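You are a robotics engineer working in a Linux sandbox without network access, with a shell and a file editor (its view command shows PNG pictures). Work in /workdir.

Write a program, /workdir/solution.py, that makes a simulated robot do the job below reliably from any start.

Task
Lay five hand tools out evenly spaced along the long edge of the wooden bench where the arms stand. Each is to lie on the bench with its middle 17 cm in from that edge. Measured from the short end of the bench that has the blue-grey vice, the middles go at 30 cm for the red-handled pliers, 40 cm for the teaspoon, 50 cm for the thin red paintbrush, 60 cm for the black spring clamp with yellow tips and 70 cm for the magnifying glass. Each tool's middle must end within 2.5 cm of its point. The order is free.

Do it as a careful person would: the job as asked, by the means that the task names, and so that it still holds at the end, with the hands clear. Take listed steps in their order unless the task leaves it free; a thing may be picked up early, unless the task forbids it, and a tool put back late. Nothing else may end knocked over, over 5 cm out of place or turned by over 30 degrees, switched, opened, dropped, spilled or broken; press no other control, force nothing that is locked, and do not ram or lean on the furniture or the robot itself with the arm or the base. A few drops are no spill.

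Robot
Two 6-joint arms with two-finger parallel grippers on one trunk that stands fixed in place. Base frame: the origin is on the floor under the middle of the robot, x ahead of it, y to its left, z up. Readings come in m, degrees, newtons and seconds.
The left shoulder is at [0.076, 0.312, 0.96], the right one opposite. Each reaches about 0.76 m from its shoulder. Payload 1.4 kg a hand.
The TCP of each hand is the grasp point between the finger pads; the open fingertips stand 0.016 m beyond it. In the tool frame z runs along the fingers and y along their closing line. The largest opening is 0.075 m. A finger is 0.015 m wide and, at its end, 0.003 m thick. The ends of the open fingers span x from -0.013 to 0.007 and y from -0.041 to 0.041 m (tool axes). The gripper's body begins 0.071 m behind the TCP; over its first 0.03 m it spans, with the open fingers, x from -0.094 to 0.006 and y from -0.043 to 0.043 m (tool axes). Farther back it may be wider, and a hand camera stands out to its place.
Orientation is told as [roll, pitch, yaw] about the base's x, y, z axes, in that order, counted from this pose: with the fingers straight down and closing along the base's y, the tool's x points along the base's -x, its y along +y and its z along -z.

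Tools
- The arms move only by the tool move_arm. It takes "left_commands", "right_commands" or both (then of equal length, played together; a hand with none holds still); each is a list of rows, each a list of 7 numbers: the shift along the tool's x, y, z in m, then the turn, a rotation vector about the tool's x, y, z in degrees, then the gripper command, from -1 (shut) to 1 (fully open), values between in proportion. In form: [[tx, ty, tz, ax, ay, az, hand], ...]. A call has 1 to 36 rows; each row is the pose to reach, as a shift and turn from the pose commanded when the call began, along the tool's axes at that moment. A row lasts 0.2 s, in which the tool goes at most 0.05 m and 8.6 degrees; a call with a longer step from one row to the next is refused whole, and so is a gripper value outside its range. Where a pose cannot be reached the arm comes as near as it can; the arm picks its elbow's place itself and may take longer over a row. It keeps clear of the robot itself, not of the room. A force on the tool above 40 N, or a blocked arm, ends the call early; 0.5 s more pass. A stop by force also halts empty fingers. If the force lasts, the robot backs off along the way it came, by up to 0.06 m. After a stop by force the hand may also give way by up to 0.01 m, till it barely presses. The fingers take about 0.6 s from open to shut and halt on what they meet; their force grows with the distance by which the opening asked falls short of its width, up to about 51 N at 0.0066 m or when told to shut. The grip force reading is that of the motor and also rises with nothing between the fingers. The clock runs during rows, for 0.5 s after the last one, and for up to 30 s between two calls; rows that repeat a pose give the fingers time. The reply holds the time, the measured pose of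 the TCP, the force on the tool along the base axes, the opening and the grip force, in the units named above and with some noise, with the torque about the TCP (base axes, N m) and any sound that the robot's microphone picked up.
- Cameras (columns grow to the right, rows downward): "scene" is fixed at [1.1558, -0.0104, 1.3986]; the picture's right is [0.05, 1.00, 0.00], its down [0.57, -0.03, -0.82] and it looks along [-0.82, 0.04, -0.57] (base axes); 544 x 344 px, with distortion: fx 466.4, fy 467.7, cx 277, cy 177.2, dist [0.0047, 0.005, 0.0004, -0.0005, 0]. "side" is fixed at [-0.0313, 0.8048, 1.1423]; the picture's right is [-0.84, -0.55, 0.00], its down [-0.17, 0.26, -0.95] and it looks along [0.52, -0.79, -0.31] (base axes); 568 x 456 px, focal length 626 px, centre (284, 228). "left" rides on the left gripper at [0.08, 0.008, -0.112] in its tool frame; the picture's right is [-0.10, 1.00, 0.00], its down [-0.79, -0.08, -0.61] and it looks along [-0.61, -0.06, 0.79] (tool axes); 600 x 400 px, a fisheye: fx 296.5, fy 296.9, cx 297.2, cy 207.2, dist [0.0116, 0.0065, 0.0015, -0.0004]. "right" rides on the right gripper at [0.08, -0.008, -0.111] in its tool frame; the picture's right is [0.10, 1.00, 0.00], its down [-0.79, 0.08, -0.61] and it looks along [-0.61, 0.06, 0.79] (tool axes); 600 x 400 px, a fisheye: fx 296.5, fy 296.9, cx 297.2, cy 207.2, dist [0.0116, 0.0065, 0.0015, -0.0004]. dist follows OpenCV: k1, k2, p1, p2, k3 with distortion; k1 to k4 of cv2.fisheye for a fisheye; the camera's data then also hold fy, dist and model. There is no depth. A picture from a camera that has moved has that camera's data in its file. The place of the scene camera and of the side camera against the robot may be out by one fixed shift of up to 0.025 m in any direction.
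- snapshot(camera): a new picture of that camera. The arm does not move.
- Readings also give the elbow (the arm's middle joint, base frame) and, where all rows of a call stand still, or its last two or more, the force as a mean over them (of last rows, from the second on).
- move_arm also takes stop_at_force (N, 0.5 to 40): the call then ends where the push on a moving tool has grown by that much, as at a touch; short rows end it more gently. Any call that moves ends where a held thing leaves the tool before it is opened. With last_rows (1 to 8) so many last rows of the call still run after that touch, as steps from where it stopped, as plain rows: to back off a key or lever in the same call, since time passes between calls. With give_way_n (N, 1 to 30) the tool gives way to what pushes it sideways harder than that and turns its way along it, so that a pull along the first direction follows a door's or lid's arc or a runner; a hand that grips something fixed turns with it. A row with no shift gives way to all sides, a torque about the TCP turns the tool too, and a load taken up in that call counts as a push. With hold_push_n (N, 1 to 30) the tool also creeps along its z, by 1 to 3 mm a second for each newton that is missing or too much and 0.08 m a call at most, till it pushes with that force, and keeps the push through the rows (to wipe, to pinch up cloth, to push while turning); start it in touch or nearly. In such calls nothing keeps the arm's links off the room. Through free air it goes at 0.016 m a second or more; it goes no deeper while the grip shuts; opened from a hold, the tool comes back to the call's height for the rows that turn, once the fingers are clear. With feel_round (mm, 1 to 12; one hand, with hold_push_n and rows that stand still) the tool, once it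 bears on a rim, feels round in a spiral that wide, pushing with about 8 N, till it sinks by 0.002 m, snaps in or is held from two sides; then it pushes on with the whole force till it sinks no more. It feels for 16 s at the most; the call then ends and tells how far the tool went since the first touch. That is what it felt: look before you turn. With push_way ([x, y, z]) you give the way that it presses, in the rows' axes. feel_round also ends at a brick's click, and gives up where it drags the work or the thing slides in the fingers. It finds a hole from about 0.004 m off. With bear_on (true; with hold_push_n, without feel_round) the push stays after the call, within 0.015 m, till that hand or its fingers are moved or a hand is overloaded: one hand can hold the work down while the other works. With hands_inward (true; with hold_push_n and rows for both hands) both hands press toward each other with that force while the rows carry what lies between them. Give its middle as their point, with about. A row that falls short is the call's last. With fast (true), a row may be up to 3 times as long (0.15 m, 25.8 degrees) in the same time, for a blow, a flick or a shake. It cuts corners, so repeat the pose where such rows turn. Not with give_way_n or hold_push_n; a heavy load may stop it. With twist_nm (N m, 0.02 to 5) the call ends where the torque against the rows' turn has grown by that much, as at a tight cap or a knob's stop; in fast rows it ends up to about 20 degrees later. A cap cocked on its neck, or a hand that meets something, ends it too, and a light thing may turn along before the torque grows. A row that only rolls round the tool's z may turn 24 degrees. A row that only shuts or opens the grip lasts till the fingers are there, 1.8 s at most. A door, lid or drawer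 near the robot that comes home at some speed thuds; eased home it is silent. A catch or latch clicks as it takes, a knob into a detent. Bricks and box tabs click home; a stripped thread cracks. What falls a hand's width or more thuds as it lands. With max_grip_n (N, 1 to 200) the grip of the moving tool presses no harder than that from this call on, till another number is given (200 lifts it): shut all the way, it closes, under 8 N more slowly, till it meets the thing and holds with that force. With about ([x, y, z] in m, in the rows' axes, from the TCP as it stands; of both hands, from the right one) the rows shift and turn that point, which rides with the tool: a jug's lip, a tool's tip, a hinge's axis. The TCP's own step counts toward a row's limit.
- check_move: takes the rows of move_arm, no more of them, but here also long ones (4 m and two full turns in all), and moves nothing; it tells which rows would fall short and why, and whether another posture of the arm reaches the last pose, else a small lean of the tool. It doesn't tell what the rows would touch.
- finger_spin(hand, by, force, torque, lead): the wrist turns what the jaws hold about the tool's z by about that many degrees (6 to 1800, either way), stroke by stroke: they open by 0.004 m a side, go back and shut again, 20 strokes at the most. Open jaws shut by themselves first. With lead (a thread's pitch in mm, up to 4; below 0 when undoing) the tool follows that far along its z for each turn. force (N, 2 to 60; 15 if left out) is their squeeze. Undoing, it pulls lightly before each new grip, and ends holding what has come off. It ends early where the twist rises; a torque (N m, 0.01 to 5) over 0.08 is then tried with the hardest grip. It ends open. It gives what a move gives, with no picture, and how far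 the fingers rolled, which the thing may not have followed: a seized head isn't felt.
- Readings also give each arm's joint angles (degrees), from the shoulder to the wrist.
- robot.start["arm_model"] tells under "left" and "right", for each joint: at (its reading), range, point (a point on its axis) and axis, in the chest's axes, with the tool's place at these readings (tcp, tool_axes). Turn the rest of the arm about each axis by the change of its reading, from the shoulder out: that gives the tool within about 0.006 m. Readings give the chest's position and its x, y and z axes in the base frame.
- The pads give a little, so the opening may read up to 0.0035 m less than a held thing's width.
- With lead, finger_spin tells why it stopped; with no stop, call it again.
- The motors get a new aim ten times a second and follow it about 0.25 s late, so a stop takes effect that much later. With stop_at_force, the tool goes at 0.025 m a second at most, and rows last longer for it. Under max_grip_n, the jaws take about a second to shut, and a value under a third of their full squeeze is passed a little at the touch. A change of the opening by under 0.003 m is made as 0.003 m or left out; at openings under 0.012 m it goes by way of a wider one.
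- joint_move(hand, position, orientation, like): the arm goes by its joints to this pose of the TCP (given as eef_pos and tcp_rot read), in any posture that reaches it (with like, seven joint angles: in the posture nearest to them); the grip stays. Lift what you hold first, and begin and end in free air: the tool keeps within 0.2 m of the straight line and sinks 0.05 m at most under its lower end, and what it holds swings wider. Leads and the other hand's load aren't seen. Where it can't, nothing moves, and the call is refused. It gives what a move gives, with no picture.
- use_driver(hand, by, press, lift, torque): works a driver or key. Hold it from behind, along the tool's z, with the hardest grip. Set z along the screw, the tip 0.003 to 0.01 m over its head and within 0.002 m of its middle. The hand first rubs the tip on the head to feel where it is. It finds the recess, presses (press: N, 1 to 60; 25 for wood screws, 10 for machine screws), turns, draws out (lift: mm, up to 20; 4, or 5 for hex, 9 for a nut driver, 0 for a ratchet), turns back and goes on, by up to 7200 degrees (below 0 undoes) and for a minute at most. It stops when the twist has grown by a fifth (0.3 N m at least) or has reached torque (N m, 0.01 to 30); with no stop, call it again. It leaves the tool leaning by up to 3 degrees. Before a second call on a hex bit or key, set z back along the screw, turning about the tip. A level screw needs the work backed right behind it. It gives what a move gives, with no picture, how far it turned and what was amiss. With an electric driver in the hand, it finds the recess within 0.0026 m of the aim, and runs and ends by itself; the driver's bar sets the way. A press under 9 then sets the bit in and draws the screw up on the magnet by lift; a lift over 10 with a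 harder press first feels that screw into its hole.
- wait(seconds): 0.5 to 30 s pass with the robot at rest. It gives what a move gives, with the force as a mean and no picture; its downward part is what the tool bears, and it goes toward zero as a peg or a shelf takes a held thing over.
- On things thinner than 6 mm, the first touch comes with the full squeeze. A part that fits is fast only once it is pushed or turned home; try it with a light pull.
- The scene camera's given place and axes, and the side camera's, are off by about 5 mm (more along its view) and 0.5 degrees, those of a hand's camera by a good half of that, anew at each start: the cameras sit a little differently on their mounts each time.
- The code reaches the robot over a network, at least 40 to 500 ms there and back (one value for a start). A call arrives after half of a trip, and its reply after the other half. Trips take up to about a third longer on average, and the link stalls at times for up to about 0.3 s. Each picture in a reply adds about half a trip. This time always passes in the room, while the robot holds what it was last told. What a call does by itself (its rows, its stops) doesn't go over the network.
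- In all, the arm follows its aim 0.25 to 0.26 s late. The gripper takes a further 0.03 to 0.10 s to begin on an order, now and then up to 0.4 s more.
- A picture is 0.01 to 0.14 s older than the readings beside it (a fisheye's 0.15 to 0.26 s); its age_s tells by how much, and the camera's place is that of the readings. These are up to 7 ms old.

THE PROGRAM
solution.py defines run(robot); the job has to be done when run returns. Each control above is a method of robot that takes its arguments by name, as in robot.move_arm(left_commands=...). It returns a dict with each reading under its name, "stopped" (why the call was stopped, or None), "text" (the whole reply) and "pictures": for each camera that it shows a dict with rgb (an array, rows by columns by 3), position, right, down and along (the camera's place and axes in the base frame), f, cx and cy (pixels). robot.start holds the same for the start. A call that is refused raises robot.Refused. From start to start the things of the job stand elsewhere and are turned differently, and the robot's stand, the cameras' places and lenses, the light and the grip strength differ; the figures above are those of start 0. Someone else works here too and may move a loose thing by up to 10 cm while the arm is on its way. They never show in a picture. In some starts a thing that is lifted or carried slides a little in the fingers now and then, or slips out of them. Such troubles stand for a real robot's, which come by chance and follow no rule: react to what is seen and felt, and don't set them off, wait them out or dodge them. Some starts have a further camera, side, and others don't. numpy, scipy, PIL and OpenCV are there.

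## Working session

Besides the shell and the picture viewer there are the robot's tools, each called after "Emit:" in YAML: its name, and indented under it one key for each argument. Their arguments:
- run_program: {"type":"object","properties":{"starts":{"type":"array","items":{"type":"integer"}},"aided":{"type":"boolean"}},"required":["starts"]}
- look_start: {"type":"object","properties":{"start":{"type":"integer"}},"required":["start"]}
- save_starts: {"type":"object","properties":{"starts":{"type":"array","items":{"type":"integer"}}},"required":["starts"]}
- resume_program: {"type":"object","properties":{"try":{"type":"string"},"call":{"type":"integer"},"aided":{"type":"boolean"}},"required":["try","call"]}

Start 0 reads:
t: 0.0
left_eef_pos: [0.2463, 0.4824, 0.9928]
left_tcp_rot: [0.7, 0.0, 0.3]
left_force: [-0.7, 0.3, 0.4]
left_moment: [0.02, -0.01, 0.0]
left_gripper_width: 0.0749
left_grasp_force: 0.1
left_joint angles: [-38.1, 4.4, 0.0, 97.1, 78.1, 90.6, -37.8]
left_elbow: [0.0921, 0.3249, 1.223]
right_eef_pos: [0.3205, -0.0895, 0.9305]
right_tcp_rot: [0.5, 0.0, 0.1]
right_force: [0.6, 0.0, -0.8]
right_moment: [0.02, -0.01, 0.01]
right_gripper_width: 0.0749
right_grasp_force: 0.0
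right_joint angles: [34.5, 22.0, 0.0, 89.5, 68.2, 89.6, 34.4]
right_elbow: [0.1578, -0.233, 1.205]
chest position: [0.0, 0.0001, 0.9599]
chest axes: [[1.0, 0.0, 0.0], [0.0, 1.0, 0.0], [0.0, 0.0, 1.0]]
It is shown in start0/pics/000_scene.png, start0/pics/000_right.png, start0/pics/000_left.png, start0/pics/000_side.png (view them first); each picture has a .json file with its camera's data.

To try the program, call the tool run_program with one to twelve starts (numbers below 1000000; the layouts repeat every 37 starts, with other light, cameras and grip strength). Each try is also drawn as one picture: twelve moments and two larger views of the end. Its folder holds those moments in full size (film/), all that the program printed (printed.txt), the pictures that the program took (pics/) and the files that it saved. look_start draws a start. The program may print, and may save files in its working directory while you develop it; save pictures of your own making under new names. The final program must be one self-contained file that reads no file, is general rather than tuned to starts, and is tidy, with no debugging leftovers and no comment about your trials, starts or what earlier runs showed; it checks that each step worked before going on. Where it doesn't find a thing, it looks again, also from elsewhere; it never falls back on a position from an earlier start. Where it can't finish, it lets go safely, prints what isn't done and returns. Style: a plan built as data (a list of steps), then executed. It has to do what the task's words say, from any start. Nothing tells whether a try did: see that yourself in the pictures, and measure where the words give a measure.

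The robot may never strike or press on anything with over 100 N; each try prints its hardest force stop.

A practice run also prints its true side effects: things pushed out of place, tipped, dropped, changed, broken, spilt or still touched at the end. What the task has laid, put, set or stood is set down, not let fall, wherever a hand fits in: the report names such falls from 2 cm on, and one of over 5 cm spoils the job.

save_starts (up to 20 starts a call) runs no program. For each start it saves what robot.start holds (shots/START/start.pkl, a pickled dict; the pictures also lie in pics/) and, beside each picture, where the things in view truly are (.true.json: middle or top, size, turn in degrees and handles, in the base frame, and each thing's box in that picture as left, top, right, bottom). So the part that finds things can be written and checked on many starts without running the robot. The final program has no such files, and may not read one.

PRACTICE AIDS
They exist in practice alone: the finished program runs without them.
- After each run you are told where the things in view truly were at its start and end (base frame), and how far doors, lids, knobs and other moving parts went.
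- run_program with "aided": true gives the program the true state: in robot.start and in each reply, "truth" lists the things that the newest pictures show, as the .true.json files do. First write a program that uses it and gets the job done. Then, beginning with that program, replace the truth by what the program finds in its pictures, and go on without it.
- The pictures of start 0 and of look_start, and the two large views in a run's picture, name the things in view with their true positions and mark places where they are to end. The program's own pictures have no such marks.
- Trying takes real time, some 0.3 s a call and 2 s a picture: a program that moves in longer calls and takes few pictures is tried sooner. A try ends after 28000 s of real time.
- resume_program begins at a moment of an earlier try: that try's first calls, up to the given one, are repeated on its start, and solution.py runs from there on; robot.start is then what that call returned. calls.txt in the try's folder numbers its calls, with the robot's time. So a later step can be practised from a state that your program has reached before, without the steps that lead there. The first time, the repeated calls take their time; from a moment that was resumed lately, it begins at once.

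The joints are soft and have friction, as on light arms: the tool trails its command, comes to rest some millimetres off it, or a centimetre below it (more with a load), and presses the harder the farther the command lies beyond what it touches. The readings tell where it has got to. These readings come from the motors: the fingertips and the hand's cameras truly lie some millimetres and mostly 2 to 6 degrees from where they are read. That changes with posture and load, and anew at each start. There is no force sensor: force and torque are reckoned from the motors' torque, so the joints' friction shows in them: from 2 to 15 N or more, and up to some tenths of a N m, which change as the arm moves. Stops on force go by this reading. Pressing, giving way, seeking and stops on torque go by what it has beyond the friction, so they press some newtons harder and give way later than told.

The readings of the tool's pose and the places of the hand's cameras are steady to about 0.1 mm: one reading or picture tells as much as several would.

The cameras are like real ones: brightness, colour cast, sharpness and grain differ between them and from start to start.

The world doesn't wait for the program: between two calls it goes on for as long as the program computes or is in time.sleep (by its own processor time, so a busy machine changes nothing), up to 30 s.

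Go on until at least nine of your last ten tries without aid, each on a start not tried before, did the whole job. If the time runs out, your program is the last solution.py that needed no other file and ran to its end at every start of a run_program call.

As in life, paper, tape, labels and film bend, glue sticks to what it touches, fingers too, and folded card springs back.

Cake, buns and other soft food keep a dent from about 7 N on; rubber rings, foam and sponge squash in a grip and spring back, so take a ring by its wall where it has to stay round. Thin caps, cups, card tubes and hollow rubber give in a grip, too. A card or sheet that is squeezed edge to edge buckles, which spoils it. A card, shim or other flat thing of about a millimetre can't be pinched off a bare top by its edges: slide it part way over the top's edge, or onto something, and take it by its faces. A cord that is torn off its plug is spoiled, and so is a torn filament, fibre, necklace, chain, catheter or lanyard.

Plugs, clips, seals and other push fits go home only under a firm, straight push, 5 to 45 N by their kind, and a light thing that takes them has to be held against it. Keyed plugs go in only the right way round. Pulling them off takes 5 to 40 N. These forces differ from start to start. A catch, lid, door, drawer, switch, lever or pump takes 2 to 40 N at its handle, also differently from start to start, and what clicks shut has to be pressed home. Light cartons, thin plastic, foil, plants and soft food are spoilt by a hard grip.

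```bash
cd /workdir; ls -laR . | head -60; cat start0/pics/*.json; nproc; free -g; python3 -c "import cv2,scipy,numpy,sys;print(cv2.__version__,scipy.__version__,numpy.__version__,sys.version)"; pip list 2>/dev/null
```

```text
.:
total 16
drwxr-xr-x  4 agent agent 4096 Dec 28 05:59 .
drwxr-xr-x 22 root  root  4096 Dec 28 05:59 ..
drwxr-xr-x  2 agent agent 4096 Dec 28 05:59 pics
drwxr-xr-x  3 agent agent 4096 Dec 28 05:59 start0

./pics:
total 8
drwxr-xr-x 2 agent agent 4096 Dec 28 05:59 .
drwxr-xr-x 4 agent agent 4096 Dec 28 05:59 ..

./start0:
total 12
drwxr-xr-x 3 agent agent 4096 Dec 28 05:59 .
drwxr-xr-x 4 agent agent 4096 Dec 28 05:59 ..
drwxr-xr-x 2 agent agent 4096 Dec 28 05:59 pics

./start0/pics:
total 1292
drwxr-xr-x 2 agent agent   4096 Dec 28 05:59 .
drwxr-xr-x 3 agent agent   4096 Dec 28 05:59 ..
-rw-r--r-- 1 agent agent    273 Jan  1  1970 000_left.json
-rw-r--r-- 1 agent agent 330145 Jan  1  1970 000_left.png
-rw-r--r-- 1 agent agent    275 Jan  1  1970 000_right.json
-rw-r--r-- 1 agent agent 278740 Jan  1  1970 000_right.png
-rw-r--r-- 1 agent agent    272 Jan  1  1970 000_scene.json
-rw-r--r-- 1 agent agent 263130 Jan  1  1970 000_scene.png
-rw-r--r-- 1 agent agent    198 Jan  1  1970 000_side.json
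-rw-r--r-- 1 agent agent 417263 Jan  1  1970 000_side.png
{"position": [0.1665, 0.4873, 1.104], "right": [0.0941, 0.9955, 0.0111], "down": [0.788, -0.0813, 0.6103], "along": [0.6085, -0.0487, -0.7922], "f": 296.5, "cx": 297.2, "cy": 207.2, "fy": 296.9, "dist": [0.0116, 0.0065, 0.0015, -0.0004], "model": "fisheye", "age_s": 0.196}{"position": [0.2407, -0.0984, 1.0413], "right": [-0.0979, 0.9951, 0.0084], "down": [0.7867, 0.0723, 0.6131], "along": [0.6095, 0.0666, -0.7899], "f": 296.5, "cx": 297.2, "cy": 207.2, "fy": 296.9, "dist": [0.0116, 0.0065, 0.0015, -0.0004], "model": "fisheye", "age_s": 0.188}{"position": [1.1558, -0.0104, 1.3986], "right": [0.0489, 0.9988, 0.0], "down": [0.574, -0.0281, -0.8183], "along": [-0.8174, 0.04, -0.5747], "f": 466.4, "cx": 277.0, "cy": 177.2, "fy": 467.7, "dist": [0.0047, 0.005, 0.0004, -0.0005, 0], "model": "radial", "age_s": 0.123}{"position": [-0.0313, 0.8048, 1.1423], "right": [-0.8352, -0.55, 0.0], "down": [-0.1722, 0.2616, -0.9497], "along": [0.5223, -0.7932, -0.3132], "f": 626.4, "cx": 284.0, "cy": 228.0, "age_s": 0.107}2
               total        used        free      shared  buff/cache   available
Mem:               3           0           3           0           0           3
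Swap:              0           0           0
4.12.0 1.16.1 2.3.5 3.13.15 (main, Aug  5 2026, 12:25:43) [GCC 15.3.0]
```

View /workdir/start0/pics/000_scene.png

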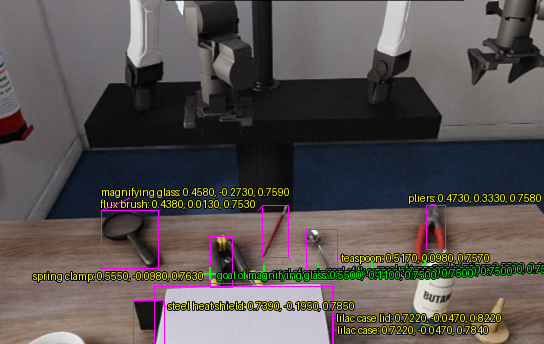

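View /workdir/start0/pics/000_right.png

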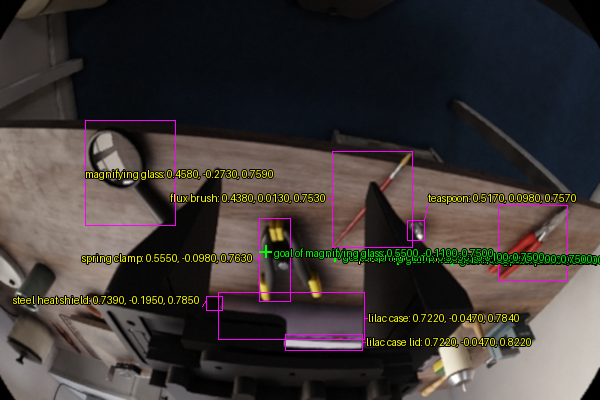

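View /workdir/start0/pics/000_left.png

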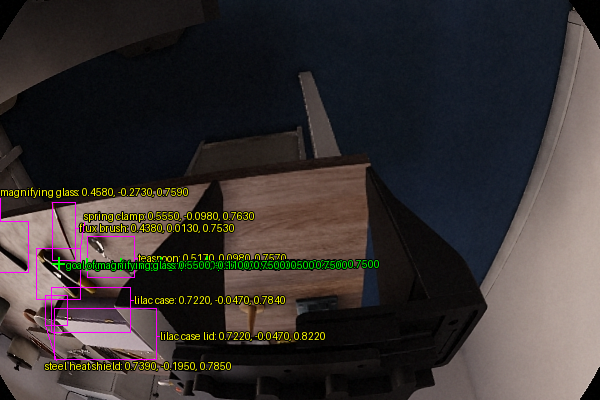

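View /workdir/start0/pics/000_side.png

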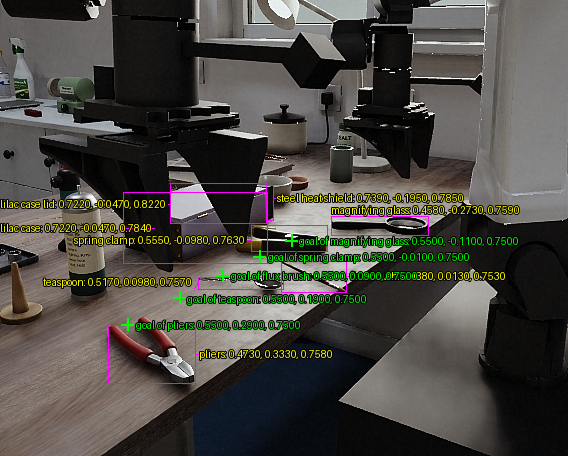

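Emit:
save_starts:
  starts: [0,1,2,3,4,5,6,7,8,9,10,11,12,13,14,15,16,17,18,19]

```text
shots/0: start.pkl, pics/000_scene.true.json, pics/000_right.true.json, pics/000_left.true.json, pics/000_side.true.json
shots/1: start.pkl, pics/000_scene.true.json, pics/000_right.true.json, pics/000_left.true.json, pics/000_side.true.json
shots/2: start.pkl, pics/000_scene.true.json, pics/000_right.true.json, pics/000_left.true.json, pics/000_side.true.json
shots/3: start.pkl, pics/000_scene.true.json, pics/000_right.true.json, pics/000_left.true.json, pics/000_side.true.json
shots/4: start.pkl, pics/000_scene.true.json, pics/000_right.true.json, pics/000_left.true.json, pics/000_side.true.json
shots/5: start.pkl, pics/000_scene.true.json, pics/000_right.true.json, pics/000_left.true.json, pics/000_side.true.json
shots/6: start.pkl, pics/000_scene.true.json, pics/000_right.true.json, pics/000_left.true.json, pics/000_side.true.json
shots/7: start.pkl, pics/000_scene.true.json, pics/000_right.true.json, pics/000_left.true.json, pics/000_side.true.json
shots/8: start.pkl, pics/000_scene.true.json, pics/000_right.true.json, pics/000_left.true.json, pics/000_side.true.json
shots/9: start.pkl, pics/000_scene.true.json, pics/000_right.true.json, pics/000_left.true.json, pics/000_side.true.json
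shots/10: start.pkl, pics/000_scene.true.json, pics/000_right.true.json, pics/000_left.true.json, pics/000_side.true.json
shots/11: start.pkl, pics/000_scene.true.json, pics/000_right.true.json, pics/000_left.true.json, pics/000_side.true.json
shots/12: start.pkl, pics/000_scene.true.json, pics/000_right.true.json, pics/000_left.true.json, pics/000_side.true.json
shots/13: start.pkl, pics/000_scene.true.json, pics/000_right.true.json, pics/000_left.true.json, pics/000_side.true.json
shots/14: start.pkl, pics/000_scene.true.json, pics/000_right.true.json, pics/000_left.true.json, pics/000_side.true.json
shots/15: start.pkl, pics/000_scene.true.json, pics/000_right.true.json, pics/000_left.true.json, pics/000_side.true.json
shots/16: start.pkl, pics/000_scene.true.json, pics/000_right.true.json, pics/000_left.true.json, pics/000_side.true.json
shots/17: start.pkl, pics/000_scene.true.json, pics/000_right.true.json, pics/000_left.true.json, pics/000_side.true.json
shots/18: start.pkl, pics/000_scene.true.json, pics/000_right.true.json, pics/000_left.true.json, pics/000_side.true.json
shots/19: start.pkl, pics/000_scene.true.json, pics/000_right.true.json, pics/000_left.true.json, pics/000_side.true.json
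```

```bash
cd /workdir; ls -R shots/0; cat shots/0/pics/000_scene.true.json; echo; cat shots/0/pics/000_left.true.json; python3 -c "
import pickle
s=pickle.load(open('shots/0/start.pkl','rb'))
for k,v in s.items():
    if k=='pictures':
        for c,p in v.items(): print(c,{a:(b if a!='rgb' else b.shape) for a,b in p.items()})
    else: print(k,v)
"
```

```text
shots/0:
pics
start.pkl

shots/0/pics:
000_left.json
000_left.png
000_left.true.json
000_right.json
000_right.png
000_right.true.json
000_scene.json
000_scene.png
000_scene.true.json
000_side.json
000_side.png
000_side.true.json
{"time_s": 0.0, "things": [{"name": "pliers", "centre": [0.473, 0.333, 0.758], "size": [0.173, 0.04, 0.016], "yaw": 160.0, "tilt": 1, "foot_top_z": [0.748, 0.767], "handles": [[0.508, 0.312, 0.757]], "box": [426, 205, 445, 249]}, {"name": "bare bench strip", "top": [0.505, -0.2, 0.75], "size": [1.24, 0.24], "yaw": 90.0}, {"name": "teaspoon", "centre": [0.517, 0.098, 0.757], "size": [0.14, 0.029, 0.014], "yaw": -165.0, "tilt": 0, "foot_top_z": [0.75, 0.764], "handles": [[0.536, 0.103, 0.757]], "box": [306, 229, 337, 281]}, {"name": "flux brush", "centre": [0.438, 0.013, 0.753], "size": [0.162, 0.007, 0.007], "yaw": 160.0, "tilt": 1, "foot_top_z": [0.748, 0.758], "box": [262, 205, 288, 257]}, {"name": "spring clamp", "centre": [0.555, -0.098, 0.763], "size": [0.152, 0.043, 0.023], "yaw": -165.0, "tilt": 1, "foot_top_z": [0.749, 0.776], "handles": [[0.585, -0.068, 0.762]], "box": [210, 236, 232, 287]}, {"name": "magnifying glass", "centre": [0.458, -0.273, 0.759], "size": [0.19, 0.083, 0.018], "yaw": -145.0, "tilt": 0, "foot_top_z": [0.75, 0.768], "handles": [[0.497, -0.246, 0.759]], "box": [101, 210, 158, 268]}, {"name": "lilac case lid", "centre": [0.722, -0.047, 0.822], "handles": [[0.798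, -0.047, 0.823]], "moves": "turns", "axis": [0.0, -1.0, 0.0], "pivot": [0.653, -0.047, 0.818], "now": -0.0, "shut_open": [0.0, 105.0], "box": [154, 283, 332, 355]}, {"name": "lilac case", "centre": [0.722, -0.047, 0.784], "size": [0.249, 0.136, 0.068], "yaw": 90.0, "tilt": 0, "foot_top_z": [0.75, 0.818], "box": [154, 286, 333, 355]}, {"name": "steel heat shield", "centre": [0.739, -0.195, 0.785], "size": [0.046, 0.135, 0.07], "yaw": 90.0, "tilt": 0, "foot_top_z": [0.75, 0.82], "box": [133, 300, 164, 355]}]}
{"time_s": 0.0, "things": [{"name": "pliers", "centre": [0.473, 0.333, 0.758], "size": [0.173, 0.04, 0.016], "yaw": 160.0, "tilt": 1, "foot_top_z": [0.748, 0.767], "handles": [[0.508, 0.312, 0.757]]}, {"name": "bare bench strip", "top": [0.505, -0.2, 0.75], "size": [1.24, 0.24], "yaw": 90.0}, {"name": "teaspoon", "centre": [0.517, 0.098, 0.757], "size": [0.14, 0.029, 0.014], "yaw": -165.0, "tilt": 0, "foot_top_z": [0.75, 0.764], "handles": [[0.536, 0.103, 0.757]], "box": [87, 236, 134, 277]}, {"name": "flux brush", "centre": [0.438, 0.013, 0.753], "size": [0.162, 0.007, 0.007], "yaw": 160.0, "tilt": 1, "foot_top_z": [0.748, 0.758], "box": [52, 202, 75, 260]}, {"name": "spring clamp", "centre": [0.555, -0.098, 0.763], "size": [0.152, 0.043, 0.023], "yaw": -165.0, "tilt": 1, "foot_top_z": [0.749, 0.776], "handles": [[0.585, -0.068, 0.762]], "box": [36, 248, 80, 299]}, {"name": "magnifying glass", "centre": [0.458, -0.273, 0.759], "size": [0.19, 0.083, 0.018], "yaw": -145.0, "tilt": 0, "foot_top_z": [0.75, 0.768], "handles": [[0.497, -0.246, 0.759]], "box": [-29, 221, 28, 272]}, {"name": "lilac case lid", "centre": [0.722, -0.047, 0.822], "handles": [[0.798, -0.047, 0.823]], "moves": "turns", "axis": [0.0, -1.0, 0.0], "pivot": [0.653, -0.047, 0.818], "now": -0.0, "shut_open":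 [0.0, 105.0], "box": [54, 308, 156, 359]}, {"name": "lilac case", "centre": [0.722, -0.047, 0.784], "size": [0.249, 0.136, 0.068], "yaw": 90.0, "tilt": 0, "foot_top_z": [0.75, 0.818], "box": [51, 287, 130, 332]}, {"name": "steel heat shield", "centre": [0.739, -0.195, 0.785], "size": [0.046, 0.135, 0.07], "yaw": 90.0, "tilt": 0, "foot_top_z": [0.75, 0.82], "box": [45, 295, 67, 325]}]}stopped None
text t: 0.0
left_eef_pos: [0.2463, 0.4824, 0.9928]
left_tcp_rot: [0.7, 0.0, 0.3]
left_force: [-0.7, 0.3, 0.4]
left_moment: [0.02, -0.01, 0.0]
left_gripper_width: 0.0749
left_grasp_force: 0.1
left_joint angles: [-38.1, 4.4, 0.0, 97.1, 78.1, 90.6, -37.8]
left_elbow: [0.0921, 0.3249, 1.223]
right_eef_pos: [0.3205, -0.0895, 0.9305]
right_tcp_rot: [0.5, 0.0, 0.1]
right_force: [0.6, 0.0, -0.8]
right_moment: [0.02, -0.01, 0.01]
right_gripper_width: 0.0749
right_grasp_force: 0.0
right_joint angles: [34.5, 22.0, 0.0, 89.5, 68.2, 89.6, 34.4]
right_elbow: [0.1578, -0.233, 1.205]
chest position: [0.0, 0.0001, 0.9599]
chest axes: [[1.0, 0.0, 0.0], [0.0, 1.0, 0.0], [0.0, 0.0, 1.0]]
t 0.0
left_eef_pos [0.2463, 0.4824, 0.9928]
left_tcp_rot [0.7, 0.0, 0.3]
left_force [-0.7, 0.3, 0.4]
left_moment [0.02, -0.01, 0.0]
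left_gripper_width 0.0749
left_grasp_force 0.1
left_joint angles [-38.1, 4.4, 0.0, 97.1, 78.1, 90.6, -37.8]
left_elbow [0.0921, 0.3249, 1.223]
right_eef_pos [0.3205, -0.0895, 0.9305]
right_tcp_rot [0.5, 0.0, 0.1]
right_force [0.6, 0.0, -0.8]
right_moment [0.02, -0.01, 0.01]
right_gripper_width 0.0749
right_grasp_force 0.0
right_joint angles [34.5, 22.0, 0.0, 89.5, 68.2, 89.6, 34.4]
right_elbow [0.1578, -0.233, 1.205]
chest position [0.0, 0.0001, 0.9599]
chest axes [[1.0, 0.0, 0.0], [0.0, 1.0, 0.0], [0.0, 0.0, 1.0]]
scene {'position': array([ 1.1558, -0.0104,  1.3986]), 'right': array([0.0489, 0.9988, 0.    ]), 'down': array([ 0.574 , -0.0281, -0.8183]), 'along': array([-0.8174,  0.04  , -0.5747]), 'f': 466.4, 'cx': 277.0, 'cy': 177.2, 'fy': 467.7, 'dist': array([ 0.0047,  0.005 ,  0.0004, -0.0005,  0.    ]), 'model': 'radial', 'age_s': 0.123, 'rgb': (344, 544, 3)}
right {'position': array([ 0.2407, -0.0984,  1.0413]), 'right': array([-0.0979,  0.9951,  0.0084]), 'down': array([0.7867, 0.0723, 0.6131]), 'along': array([ 0.6095,  0.0666, -0.7899]), 'f': 296.5, 'cx': 297.2, 'cy': 207.2, 'fy': 296.9, 'dist': array([ 0.0116,  0.0065,  0.0015, -0.0004]), 'model': 'fisheye', 'age_s': 0.188, 'rgb': (400, 600, 3)}
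left {'position': array([0.1665, 0.4873, 1.104 ]), 'right': array([0.0941, 0.9955, 0.0111]), 'down': array([ 0.788 , -0.0813,  0.6103]), 'along': array([ 0.6085, -0.0487, -0.7922]), 'f': 296.5, 'cx': 297.2, 'cy': 207.2, 'fy': 296.9, 'dist': array([ 0.0116,  0.0065,  0.0015, -0.0004]), 'model': 'fisheye', 'age_s': 0.196, 'rgb': (400, 600, 3)}
side {'position': array([-0.0313,  0.8048,  1.1423]), 'right': array([-0.8352, -0.55  ,  0.    ]), 'down': array([-0.1722,  0.2616, -0.9497]), 'along': array([ 0.5223, -0.7932, -0.3132]), 'f': 626.4, 'cx': 284.0, 'cy': 228.0, 'age_s': 0.107, 'rgb': (456, 568, 3)}
arm_model {'left': {'at': [-38.1, 4.39, 0.0, 97.13, 78.1, 90.56, -37.82], 'range': [[-148.0, 173.0], [-88.0, 118.0], [0.0, 0.0], [2.0, 175.0], [-88.0, 88.0], [2.0, 178.0], [-118.0, 118.0]], 'point': [[0.06, 0.3, -0.0409], [0.0758, 0.3123, 0.0], [0.0758, 0.3123, 0.0], [0.0917, 0.3248, 0.2632], [0.29, 0.4803, 0.2731], [0.3215, 0.505, 0.1993], [0.2903, 0.481, 0.1638]], 'axis': [[0.0, 0.0, -1.0], [-0.617, 0.7869, 0.0], [0.0, 0.0, 0.0], [-0.617, 0.7869, 0.0], [-0.617, 0.7869, 0.0], [0.7869, 0.617, 0.0067], [0.0008, -0.0118, 0.9999]], 'slides': [False, False, False, False, False, False, False], 'tcp': [0.2462, 0.4824, 0.0328], 'tool_axes': [[-1.0, -0.0049, 0.0007], [-0.0049, 0.9999, 0.0118], [-0.0008, 0.0118, -0.9999]]}, 'right': {'at': [34.49, 22.02, 0.0, 89.46, 68.19, 89.6, 34.4], 'range': [[-148.0, 173.0], [-88.0, 118.0], [0.0, 0.0], [2.0, 175.0], [-88.0, 88.0], [2.0, 178.0], [-118.0, 118.0]], 'point': [[0.06, -0.3, -0.0409], [0.0765, -0.2887, 0.0], [0.0765, -0.2887, 0.0], [0.158, -0.2326, 0.2447], [0.364, -0.091, 0.2109], [0.397, -0.0685, 0.1371], [0.3644, -0.0905, 0.1016]], 'axis': [[0.0, 0.0, 1.0], [-0.5663, 0.8242, 0.0], [0.0, 0.0, 0.0], [-0.5663, 0.8242, 0.0], [-0.5663, 0.8242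, 0.0], [-0.8242, -0.5663, -0.0058], [0.0008, 0.0091, -1.0]], 'slides': [False, False, False, False, False, False, False], 'tcp': [0.3205, -0.0894, -0.0295], 'tool_axes': [[-1.0, -0.0017, -0.0008], [-0.0017, 1.0, 0.0091], [0.0008, 0.0091, -1.0]]}}
```

```bash
cd /workdir; cat > montage.py <<'E'
import sys,cv2,numpy as np,glob,os
def montage(files,out,cols,scale=1.0,labels=None):
    ims=[]
    for i,f in enumerate(files):
        im=cv2.imread(f) if isinstance(f,str) else f
        if im is None: im=np.zeros((100,100,3),np.uint8)
        im=cv2.resize(im,None,fx=scale,fy=scale,interpolation=cv2.INTER_AREA if scale<1 else cv2.INTER_CUBIC)
        t=labels[i] if labels else (f[-30:] if isinstance(f,str) else str(i))
        cv2.putText(im,str(t),(3,14),0,0.45,(0,255,255),1)
        ims.append(im)
    h=max(i.shape[0] for i in ims);w=max(i.shape[1] for i in ims)
    rows=(len(ims)+cols-1)//cols
    M=np.zeros((rows*h,cols*w,3),np.uint8)
    for k,i in enumerate(ims):
        M[k//cols*h:k//cols*h+i.shape[0],k%cols*w:k%cols*w+i.shape[1]]=i
    cv2.imwrite(out,M)
if __name__=='__main__':
    montage(sys.argv[4:],sys.argv[1],int(sys.argv[2]),float(sys.argv[3]))
E
mkdir -p v; python3 montage.py v/a.png 3 1 shots/{0,1,2,3,4,5,6,7,8,9,10,11}/pics/000_scene.png
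python3 - <<'E'
import json,pickle,glob
for s in range(20):
    st=pickle.load(open(f'/workdir/shots/{s}/start.pkl','rb'))
    T={}
    for f in glob.glob(f'/workdir/shots/{s}/pics/*.true.json'):
        for t in json.load(open(f))['things']: T[t['name']]=t
    print(s,'L',st['left_eef_pos'],st['left_tcp_rot'],'R',st['right_eef_pos'],st['right_tcp_rot'],st['chest position'],list(st['pictures']), st['pictures']['scene']['position'])
    for n,t in T.items():
        if 'lid' in n: continue
        print('    ',n,t.get('centre',t.get('top')),t.get('size'),t.get('yaw'),t.get('tilt'))
E
```

```text
0 L [0.2463, 0.4824, 0.9928] [0.7, 0.0, 0.3] R [0.3205, -0.0895, 0.9305] [0.5, 0.0, 0.1] [0.0, 0.0001, 0.9599] ['scene', 'right', 'left', 'side'] [ 1.1558 -0.0104  1.3986]
     pliers [0.473, 0.333, 0.758] [0.173, 0.04, 0.016] 160.0 1
     bare bench strip [0.505, -0.2, 0.75] [1.24, 0.24] 90.0 None
     teaspoon [0.517, 0.098, 0.757] [0.14, 0.029, 0.014] -165.0 0
     flux brush [0.438, 0.013, 0.753] [0.162, 0.007, 0.007] 160.0 1
     spring clamp [0.555, -0.098, 0.763] [0.152, 0.043, 0.023] -165.0 1
     magnifying glass [0.458, -0.273, 0.759] [0.19, 0.083, 0.018] -145.0 0
     lilac case [0.722, -0.047, 0.784] [0.249, 0.136, 0.068] 90.0 0
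     steel heat shield [0.739, -0.195, 0.785] [0.046, 0.135, 0.07] 90.0 0
1 L [0.2356, 0.4902, 0.9791] [0.3, 0.0, 0.1] R [0.3192, -0.0909, 0.9302] [0.4, 0.2, 0.2] [-0.0001, 0.0001, 0.9601] ['scene', 'right', 'left', 'side'] [0.5588 0.7887 1.4515]
     pliers [0.459, 0.266, 0.758] [0.173, 0.04, 0.016] 160.0 1
     bare bench strip [0.505, -0.15, 0.75] [1.24, 0.24] 90.0 None
     teaspoon [0.537, 0.161, 0.757] [0.14, 0.029, 0.014] -165.0 0
     flux brush [0.54, 0.072, 0.753] [0.162, 0.007, 0.007] 160.0 1
     spring clamp [0.559, -0.073, 0.763] [0.152, 0.043, 0.023] -165.0 1
     magnifying glass [0.534, -0.288, 0.759] [0.19, 0.083, 0.018] -145.0 0
     steel heat shield [0.739, -0.145, 0.785] [0.046, 0.135, 0.07] 90.0 0
     lilac case [0.722, 0.003, 0.784] [0.249, 0.136, 0.068] 90.0 0
2 L [0.3175, 0.5376, 0.9513] [0.7, 0.0, 0.2] R [0.3725, -0.1269, 0.9302] [0.5, 0.0, 0.2] [0.0, -0.0, 0.9601] ['scene', 'right', 'left', 'side'] [0.5965 0.7465 1.5583]
     pliers [0.55, 0.224, 0.758] [0.173, 0.04, 0.016] 160.0 1
     bare bench strip [0.505, -0.2, 0.75] [1.24, 0.24] 90.0 None
     teaspoon [0.56, 0.106, 0.757] [0.14, 0.029, 0.014] -165.0 0
     flux brush [0.559, 0.014, 0.753] [0.162, 0.007, 0.007] 160.0 1
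     spring clamp [0.498, -0.159, 0.763] [0.152, 0.043, 0.023] -165.0 1
     magnifying glass [0.504, -0.379, 0.759] [0.19, 0.083, 0.018] -145.0 0
     steel heat shield [0.739, -0.195, 0.785] [0.046, 0.135, 0.07] 90.0 0
     lilac case [0.722, -0.047, 0.784] [0.249, 0.136, 0.068] 90.0 0
3 L [0.3491, 0.2874, 0.9578] [0.4, -0.2, 0.1] R [0.3234, -0.0851, 0.9301] [-0.2, -0.4, 0.2] [0.0002, 0.0001, 0.96] ['scene', 'right', 'left', 'side'] [ 1.0587 -0.2635  1.3211]
     pliers [0.416, 0.313, 0.758] [0.173, 0.04, 0.016] 160.0 1
     bare bench strip [0.455, -0.15, 0.75] [1.24, 0.24] 90.0 None
     teaspoon [0.394, 0.182, 0.757] [0.14, 0.029, 0.014] -165.0 0
     flux brush [0.481, 0.062, 0.753] [0.162, 0.007, 0.007] 160.0 1
     spring clamp [0.403, -0.066, 0.763] [0.152, 0.043, 0.023] -165.0 1
     magnifying glass [0.478, -0.248, 0.759] [0.19, 0.083, 0.018] -145.0 0
     butane can [0.63, 0.3, 0.833] [0.052, 0.052, 0.166] 90.0 0
     ring cone [0.65, 0.4, 0.789] [0.056, 0.056, 0.078] 90.0 0
     steel heat shield [0.689, -0.145, 0.785] [0.046, 0.135, 0.07] 90.0 0
     lilac case [0.671, 0.004, 0.784] [0.249, 0.136, 0.068] 90.0 0
4 L [0.2669, 0.4527, 0.9611] [0.3, 0.8, 0.0] R [0.3023, -0.1397, 1.0057] [0.6, -0.1, 0.1] [0.0, 0.0, 0.9601] ['scene', 'right', 'left', 'side'] [0.3974 0.5775 1.6603]
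     pliers [0.455, 0.215, 0.758] [0.173, 0.04, 0.016] 160.0 1
     bare bench strip [0.455, -0.25, 0.75] [1.24, 0.24] 90.0 None
     teaspoon [0.433, 0.037, 0.757] [0.14, 0.029, 0.014] -165.0 0
     flux brush [0.507, -0.059, 0.753] [0.162, 0.007, 0.007] 160.0 1
     spring clamp [0.413, -0.19, 0.763] [0.152, 0.043, 0.023] -165.0 1
     magnifying glass [0.512, -0.399, 0.759] [0.19, 0.083, 0.018] -145.0 0
     steel heat shield [0.689, -0.245, 0.785] [0.046, 0.135, 0.07] 90.0 0
     lilac case [0.672, -0.096, 0.784] [0.249, 0.136, 0.068] 90.0 0
5 L [0.3324, 0.5233, 0.9327] [1.0, -0.1, 0.1] R [0.3466, -0.1841, 0.93] [0.3, 0.6, 0.1] [-0.0, -0.0, 0.9601] ['scene', 'right', 'left', 'side'] [1.1679 0.7414 1.6235]
     pliers [0.448, 0.19, 0.758] [0.173, 0.04, 0.016] 160.0 1
     bare bench strip [0.405, -0.25, 0.75] [1.24, 0.24] 90.0 None
     teaspoon [0.46, 0.083, 0.757] [0.14, 0.029, 0.014] -165.0 0
     flux brush [0.38, -0.049, 0.753] [0.162, 0.007, 0.007] 160.0 1
     spring clamp [0.432, -0.154, 0.763] [0.152, 0.043, 0.023] -165.0 1
     magnifying glass [0.411, -0.328, 0.759] [0.19, 0.083, 0.018] -145.0 0
     steel heat shield [0.639, -0.245, 0.785] [0.046, 0.135, 0.07] 90.0 0
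     lilac case [0.622, -0.097, 0.784] [0.249, 0.136, 0.068] 90.0 0
     vice jaw [0.674, 0.44, 0.803] None None None
     ring cone [0.6, 0.3, 0.789] [0.056, 0.056, 0.078] 90.0 0
     quench bowl [0.655, -0.375, 0.773] [0.104, 0.101, 0.046] 90.0 0
     third hand swivel [0.74, -0.271, 0.818] None None None
     butane can [0.58, 0.2, 0.833] [0.052, 0.052, 0.166] 90.0 0
     third hand stand [0.74, -0.272, 0.781] [0.062, 0.062, 0.062] 90.0 0
     vice crank [0.749, 0.457, 0.797] None None None
6 L [0.3311, 0.2166, 0.9741] [0.3, -0.2, 0.1] R [0.2651, -0.0681, 0.976] [-0.1, -0.4, 0.2] [-0.0001, -0.0001, 0.96] ['scene', 'right', 'left', 'side'] [ 1.0022 -0.2388  1.3363]
     pliers [0.454, 0.25, 0.758] [0.173, 0.04, 0.016] 160.0 1
     bare bench strip [0.405, -0.2, 0.75] [1.24, 0.24] 90.0 None
     teaspoon [0.419, 0.133, 0.757] [0.14, 0.029, 0.014] -165.0 0
     flux brush [0.371, -0.036, 0.753] [0.162, 0.007, 0.007] 160.0 1
     spring clamp [0.336, -0.145, 0.763] [0.152, 0.043, 0.023] -165.0 1
     magnifying glass [0.361, -0.318, 0.759] [0.19, 0.083, 0.018] -145.0 0
     butane can [0.58, 0.25, 0.833] [0.052, 0.052, 0.166] 90.0 0
     ring cone [0.6, 0.35, 0.789] [0.056, 0.056, 0.078] 90.0 0
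     lilac case [0.622, -0.046, 0.784] [0.249, 0.136, 0.068] 90.0 0
     steel heat shield [0.639, -0.195, 0.785] [0.046, 0.135, 0.07] 90.0 0
7 L [0.2356, 0.4848, 1.0171] [0.5, 0.3, 0.4] R [0.2567, -0.0932, 1.0011] [0.3, 0.0, -0.1] [0.0001, -0.0001, 0.9599] ['scene', 'right', 'left', 'side'] [ 0.8842 -0.3125  1.6317]
     pliers [0.446, 0.277, 0.758] [0.173, 0.04, 0.016] 160.0 1
     bare bench strip [0.455, -0.15, 0.75] [1.24, 0.24] 90.0 None
     teaspoon [0.463, 0.132, 0.757] [0.14, 0.029, 0.014] -165.0 0
     flux brush [0.443, 0.048, 0.753] [0.162, 0.007, 0.007] 160.0 1
     spring clamp [0.445, -0.161, 0.763] [0.152, 0.043, 0.023] -165.0 1
     magnifying glass [0.481, -0.336, 0.759] [0.19, 0.083, 0.018] -145.0 0
8 L [0.3184, 0.0961, 0.9308] [-0.5, 0.0, -0.2] R [0.2936, -0.1582, 1.0154] [0.4, 0.0, 0.0] [-0.0001, -0.0, 0.9599] ['scene', 'right', 'left', 'side'] [0.7518 0.2535 1.5903]
     pliers [0.392, 0.099, 0.758] [0.173, 0.04, 0.016] 160.0 1
     bare bench strip [0.455, -0.25, 0.75] [1.24, 0.24] 90.0 None
     teaspoon [0.602, 0.081, 0.757] [0.14, 0.029, 0.014] -165.0 0
     flux brush [0.509, -0.064, 0.753] [0.162, 0.007, 0.007] 160.0 1
     spring clamp [0.482, -0.163, 0.763] [0.152, 0.043, 0.023] -165.0 1
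     magnifying glass [0.494, -0.37, 0.759] [0.19, 0.083, 0.018] -145.0 0
     butane can [0.63, 0.2, 0.833] [0.052, 0.052, 0.166] 90.0 0
     ring cone [0.65, 0.3, 0.789] [0.056, 0.056, 0.078] 90.0 0
     lilac case [0.672, -0.097, 0.784] [0.249, 0.136, 0.068] 90.0 0
     steel heat shield [0.689, -0.245, 0.785] [0.046, 0.135, 0.07] 90.0 0
9 L [0.3542, 0.1732, 0.9618] [0.1, -0.1, -0.2] R [0.2681, -0.0673, 1.0085] [0.6, -1.1, 0.2] [0.0, -0.0002, 0.9602] ['scene', 'right', 'left', 'side'] [ 0.7507 -0.4687  1.5843]
     pliers [0.482, 0.229, 0.758] [0.173, 0.04, 0.016] 160.0 1
     bare bench strip [0.505, -0.2, 0.75] [1.24, 0.24] 90.0 None
     teaspoon [0.467, 0.112, 0.757] [0.14, 0.029, 0.014] -165.0 0
     flux brush [0.532, 0.007, 0.753] [0.162, 0.007, 0.007] 160.0 1
     spring clamp [0.473, -0.119, 0.763] [0.152, 0.043, 0.023] -165.0 1
     magnifying glass [0.507, -0.335, 0.759] [0.19, 0.083, 0.018] -145.0 0
     butane can [0.68, 0.25, 0.833] [0.052, 0.052, 0.166] 90.0 0
     ring cone [0.7, 0.35, 0.789] [0.056, 0.056, 0.078] 90.0 0
10 L [0.2997, 0.5533, 0.9322] [0.7, 0.0, 0.1] R [0.3703, -0.1389, 0.9303] [0.6, -0.4, 0.0] [-0.0, -0.0001, 0.96] ['scene', 'right', 'left', 'side'] [0.9906 0.441  1.5255]
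     pliers [0.501, 0.34, 0.758] [0.173, 0.04, 0.016] 160.0 1
     bare bench strip [0.455, -0.2, 0.75] [1.24, 0.24] 90.0 None
     teaspoon [0.518, 0.149, 0.757] [0.14, 0.029, 0.014] -165.0 0
     flux brush [0.485, 0.006, 0.753] [0.162, 0.007, 0.007] 160.0 1
     spring clamp [0.484, -0.104, 0.763] [0.152, 0.043, 0.023] -165.0 1
     magnifying glass [0.449, -0.262, 0.759] [0.19, 0.083, 0.018] -145.0 0
     steel heat shield [0.689, -0.195, 0.785] [0.046, 0.135, 0.07] 90.0 0
     lilac case [0.672, -0.047, 0.784] [0.249, 0.136, 0.068] 90.0 0
     quench bowl [0.705, -0.325, 0.773] [0.104, 0.101, 0.046] 90.0 0
     ring cone [0.65, 0.35, 0.789] [0.056, 0.056, 0.078] 90.0 0
     third hand swivel [0.79, -0.221, 0.818] None None None
     vice jaw [0.724, 0.49, 0.803] None None None
11 L [0.2499, 0.4794, 1.0123] [0.9, 0.2, 0.2] R [0.3612, -0.1595, 0.9305] [0.6, -0.4, 0.1] [0.0001, 0.0001, 0.9602] ['scene', 'right', 'left', 'side'] [1.4904 0.135  1.5382]
     pliers [0.492, 0.223, 0.758] [0.173, 0.04, 0.016] 160.0 1
     bare bench strip [0.455, -0.2, 0.75] [1.24, 0.24] 90.0 None
     teaspoon [0.496, 0.105, 0.757] [0.14, 0.029, 0.014] -165.0 0
     flux brush [0.42, 0.014, 0.753] [0.162, 0.007, 0.007] 160.0 1
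     spring clamp [0.441, -0.114, 0.763] [0.152, 0.043, 0.023] -165.0 1
     magnifying glass [0.496, -0.291, 0.759] [0.19, 0.083, 0.018] -145.0 0
     steel heat shield [0.689, -0.195, 0.785] [0.046, 0.135, 0.07] 90.0 0
     lilac case [0.672, -0.047, 0.784] [0.249, 0.136, 0.068] 90.0 0
     quench bowl [0.705, -0.325, 0.773] [0.104, 0.101, 0.046] 90.0 0
     third hand swivel [0.79, -0.221, 0.818] None None None
12 L [0.2554, 0.4727, 0.9936] [0.7, 0.0, 0.1] R [0.2608, -0.0773, 1.0162] [0.4, 0.1, 0.1] [0.0001, 0.0001, 0.96] ['scene', 'right', 'left', 'side'] [ 1.383  -0.3377  1.6386]
     pliers [0.507, 0.225, 0.758] [0.173, 0.04, 0.016] 160.0 1
     bare bench strip [0.505, -0.2, 0.75] [1.24, 0.24] 90.0 None
     teaspoon [0.558, 0.132, 0.757] [0.14, 0.029, 0.014] -165.0 0
     flux brush [0.48, -0.053, 0.753] [0.162, 0.007, 0.007] 160.0 1
     spring clamp [0.489, -0.174, 0.763] [0.152, 0.043, 0.023] -165.0 1
     magnifying glass [0.457, -0.325, 0.759] [0.19, 0.083, 0.018] -145.0 1
13 L [0.2945, 0.5645, 0.9257] [0.3, 0.1, 0.2] R [0.3298, -0.0537, 0.9301] [-0.2, -0.3, 0.3] [0.0001, -0.0002, 0.9601] ['scene', 'right', 'left', 'side'] [0.7722 0.614  1.6399]
     pliers [0.533, 0.267, 0.758] [0.173, 0.04, 0.016] 160.0 1
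     bare bench strip [0.505, -0.15, 0.75] [1.24, 0.24] 90.0 None
     teaspoon [0.545, 0.148, 0.757] [0.14, 0.029, 0.014] -165.0 0
     flux brush [0.546, 0.045, 0.753] [0.162, 0.007, 0.007] 160.0 1
     spring clamp [0.498, -0.066, 0.763] [0.152, 0.043, 0.023] -165.0 1
     magnifying glass [0.547, -0.27, 0.759] [0.19, 0.083, 0.018] -145.0 0
     steel heat shield [0.739, -0.145, 0.785] [0.046, 0.135, 0.07] 90.0 0
     lilac case [0.722, 0.003, 0.784] [0.249, 0.136, 0.068] 90.0 0
14 L [0.318, 0.0993, 0.9706] [-0.5, -0.2, -0.2] R [0.3098, -0.1237, 0.9612] [0.4, 0.0, 0.0] [-0.0001, -0.0, 0.9599] ['scene', 'right', 'left', 'side'] [ 0.9844 -0.1612  1.4968]
     pliers [0.395, 0.209, 0.758] [0.173, 0.04, 0.016] 160.0 1
     bare bench strip [0.455, -0.25, 0.75] [1.24, 0.24] 90.0 None
     teaspoon [0.429, 0.077, 0.757] [0.14, 0.029, 0.014] -165.0 0
     flux brush [0.438, -0.087, 0.753] [0.162, 0.007, 0.007] 161.0 9
     spring clamp [0.494, -0.181, 0.763] [0.152, 0.043, 0.023] -165.0 1
     magnifying glass [0.497, -0.323, 0.759] [0.19, 0.083, 0.018] -145.0 0
     butane can [0.63, 0.2, 0.833] [0.052, 0.052, 0.166] 90.0 0
     lilac case [0.672, -0.097, 0.784] [0.249, 0.136, 0.068] 90.0 0
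     steel heat shield [0.689, -0.245, 0.785] [0.046, 0.135, 0.07] 90.0 0
     ring cone [0.65, 0.3, 0.789] [0.056, 0.056, 0.078] 90.0 0
15 L [0.3548, 0.177, 0.9581] [0.2, -0.6, 0.0] R [0.3025, -0.138, 0.9974] [0.4, 0.1, 0.2] [-0.0001, -0.0, 0.96] ['scene', 'right', 'left', 'side'] [1.1231 0.1174 1.3235]
     pliers [0.47, 0.19, 0.758] [0.173, 0.04, 0.016] 160.0 1
     bare bench strip [0.505, -0.25, 0.75] [1.24, 0.24] 90.0 None
     teaspoon [0.546, 0.068, 0.757] [0.14, 0.029, 0.014] -165.0 0
     flux brush [0.465, -0.088, 0.753] [0.162, 0.007, 0.007] 160.0 1
     spring clamp [0.542, -0.176, 0.763] [0.152, 0.043, 0.023] -165.0 1
     magnifying glass [0.507, -0.382, 0.759] [0.19, 0.083, 0.018] -145.0 0
     butane can [0.68, 0.2, 0.833] [0.052, 0.052, 0.166] 90.0 0
     ring cone [0.7, 0.3, 0.789] [0.056, 0.056, 0.078] 90.0 0
16 L [0.2262, 0.505, 0.9628] [0.6, 0.3, 0.0] R [0.2628, -0.07, 0.9849] [0.6, 0.0, 0.1] [-0.0001, 0.0002, 0.9602] ['scene', 'right', 'left', 'side'] [0.4952 0.6135 1.6307]
     pliers [0.475, 0.365, 0.758] [0.173, 0.04, 0.016] 160.0 1
     bare bench strip [0.455, -0.15, 0.75] [1.24, 0.24] 90.0 None
     teaspoon [0.571, 0.182, 0.757] [0.14, 0.029, 0.014] -165.0 0
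     flux brush [0.459, 0.085, 0.753] [0.162, 0.007, 0.007] 160.0 1
     spring clamp [0.41, -0.063, 0.763] [0.152, 0.043, 0.023] -165.0 1
     magnifying glass [0.492, -0.23, 0.759] [0.19, 0.083, 0.018] -145.0 0
17 L [0.3163, 0.5379, 0.9317] [1.0, -0.1, 0.3] R [0.3011, -0.1456, 0.9727] [0.4, -0.2, -0.1] [0.0, 0.0001, 0.9601] ['scene', 'right', 'left', 'side'] [0.5399 0.7419 1.5732]
     pliers [0.548, 0.248, 0.758] [0.173, 0.04, 0.016] 160.0 1
     bare bench strip [0.505, -0.2, 0.75] [1.24, 0.24] 90.0 None
     teaspoon [0.554, 0.062, 0.757] [0.14, 0.029, 0.014] -165.0 0
     flux brush [0.503, -0.016, 0.753] [0.162, 0.007, 0.007] 160.0 1
     spring clamp [0.517, -0.127, 0.763] [0.152, 0.043, 0.023] -165.0 1
     magnifying glass [0.51, -0.346, 0.759] [0.19, 0.083, 0.018] -145.0 0
18 L [0.334, 0.5135, 0.9527] [0.8, -0.1, 0.2] R [0.3576, -0.2142, 0.9299] [0.1, 0.8, -0.1] [0.0, -0.0003, 0.9599] ['scene', 'right', 'left', 'side'] [1.1732 0.0568 1.4567]
     pliers [0.448, 0.207, 0.758] [0.173, 0.04, 0.016] 160.0 1
     bare bench strip [0.455, -0.25, 0.75] [1.24, 0.24] 90.0 None
     teaspoon [0.496, 0.072, 0.757] [0.14, 0.029, 0.014] -165.0 0
     flux brush [0.421, -0.035, 0.753] [0.162, 0.007, 0.007] 160.0 1
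     spring clamp [0.412, -0.202, 0.763] [0.152, 0.043, 0.023] -165.0 1
     magnifying glass [0.45, -0.394, 0.759] [0.19, 0.083, 0.018] -145.0 0
     steel heat shield [0.689, -0.245, 0.785] [0.046, 0.135, 0.07] 90.0 0
     lilac case [0.672, -0.097, 0.784] [0.249, 0.136, 0.068] 90.0 0
     quench bowl [0.705, -0.375, 0.773] [0.104, 0.101, 0.046] 90.0 0
     vice jaw [0.724, 0.44, 0.803] None None None
     ring cone [0.65, 0.3, 0.789] [0.056, 0.056, 0.078] 90.0 0
19 L [0.2456, 0.4831, 1.017] [1.2, -0.2, 0.1] R [0.3652, -0.1481, 0.9299] [0.4, 0.0, 0.2] [0.0, -0.0001, 0.9601] ['scene', 'right', 'left', 'side'] [ 1.0886 -0.3824  1.3632]
     pliers [0.477, 0.293, 0.758] [0.173, 0.04, 0.016] 160.0 1
     bare bench strip [0.505, -0.2, 0.75] [1.24, 0.24] 90.0 None
     teaspoon [0.479, 0.135, 0.757] [0.14, 0.029, 0.014] -165.0 0
     flux brush [0.536, 0.037, 0.753] [0.162, 0.007, 0.007] 160.0 1
     spring clamp [0.462, -0.082, 0.763] [0.152, 0.043, 0.023] -165.0 1
     magnifying glass [0.491, -0.31, 0.759] [0.19, 0.083, 0.018] -145.0 0
     steel heat shield [0.739, -0.195, 0.785] [0.046, 0.135, 0.07] 90.0 0
     lilac case [0.722, -0.047, 0.784] [0.249, 0.136, 0.068] 90.0 0
```

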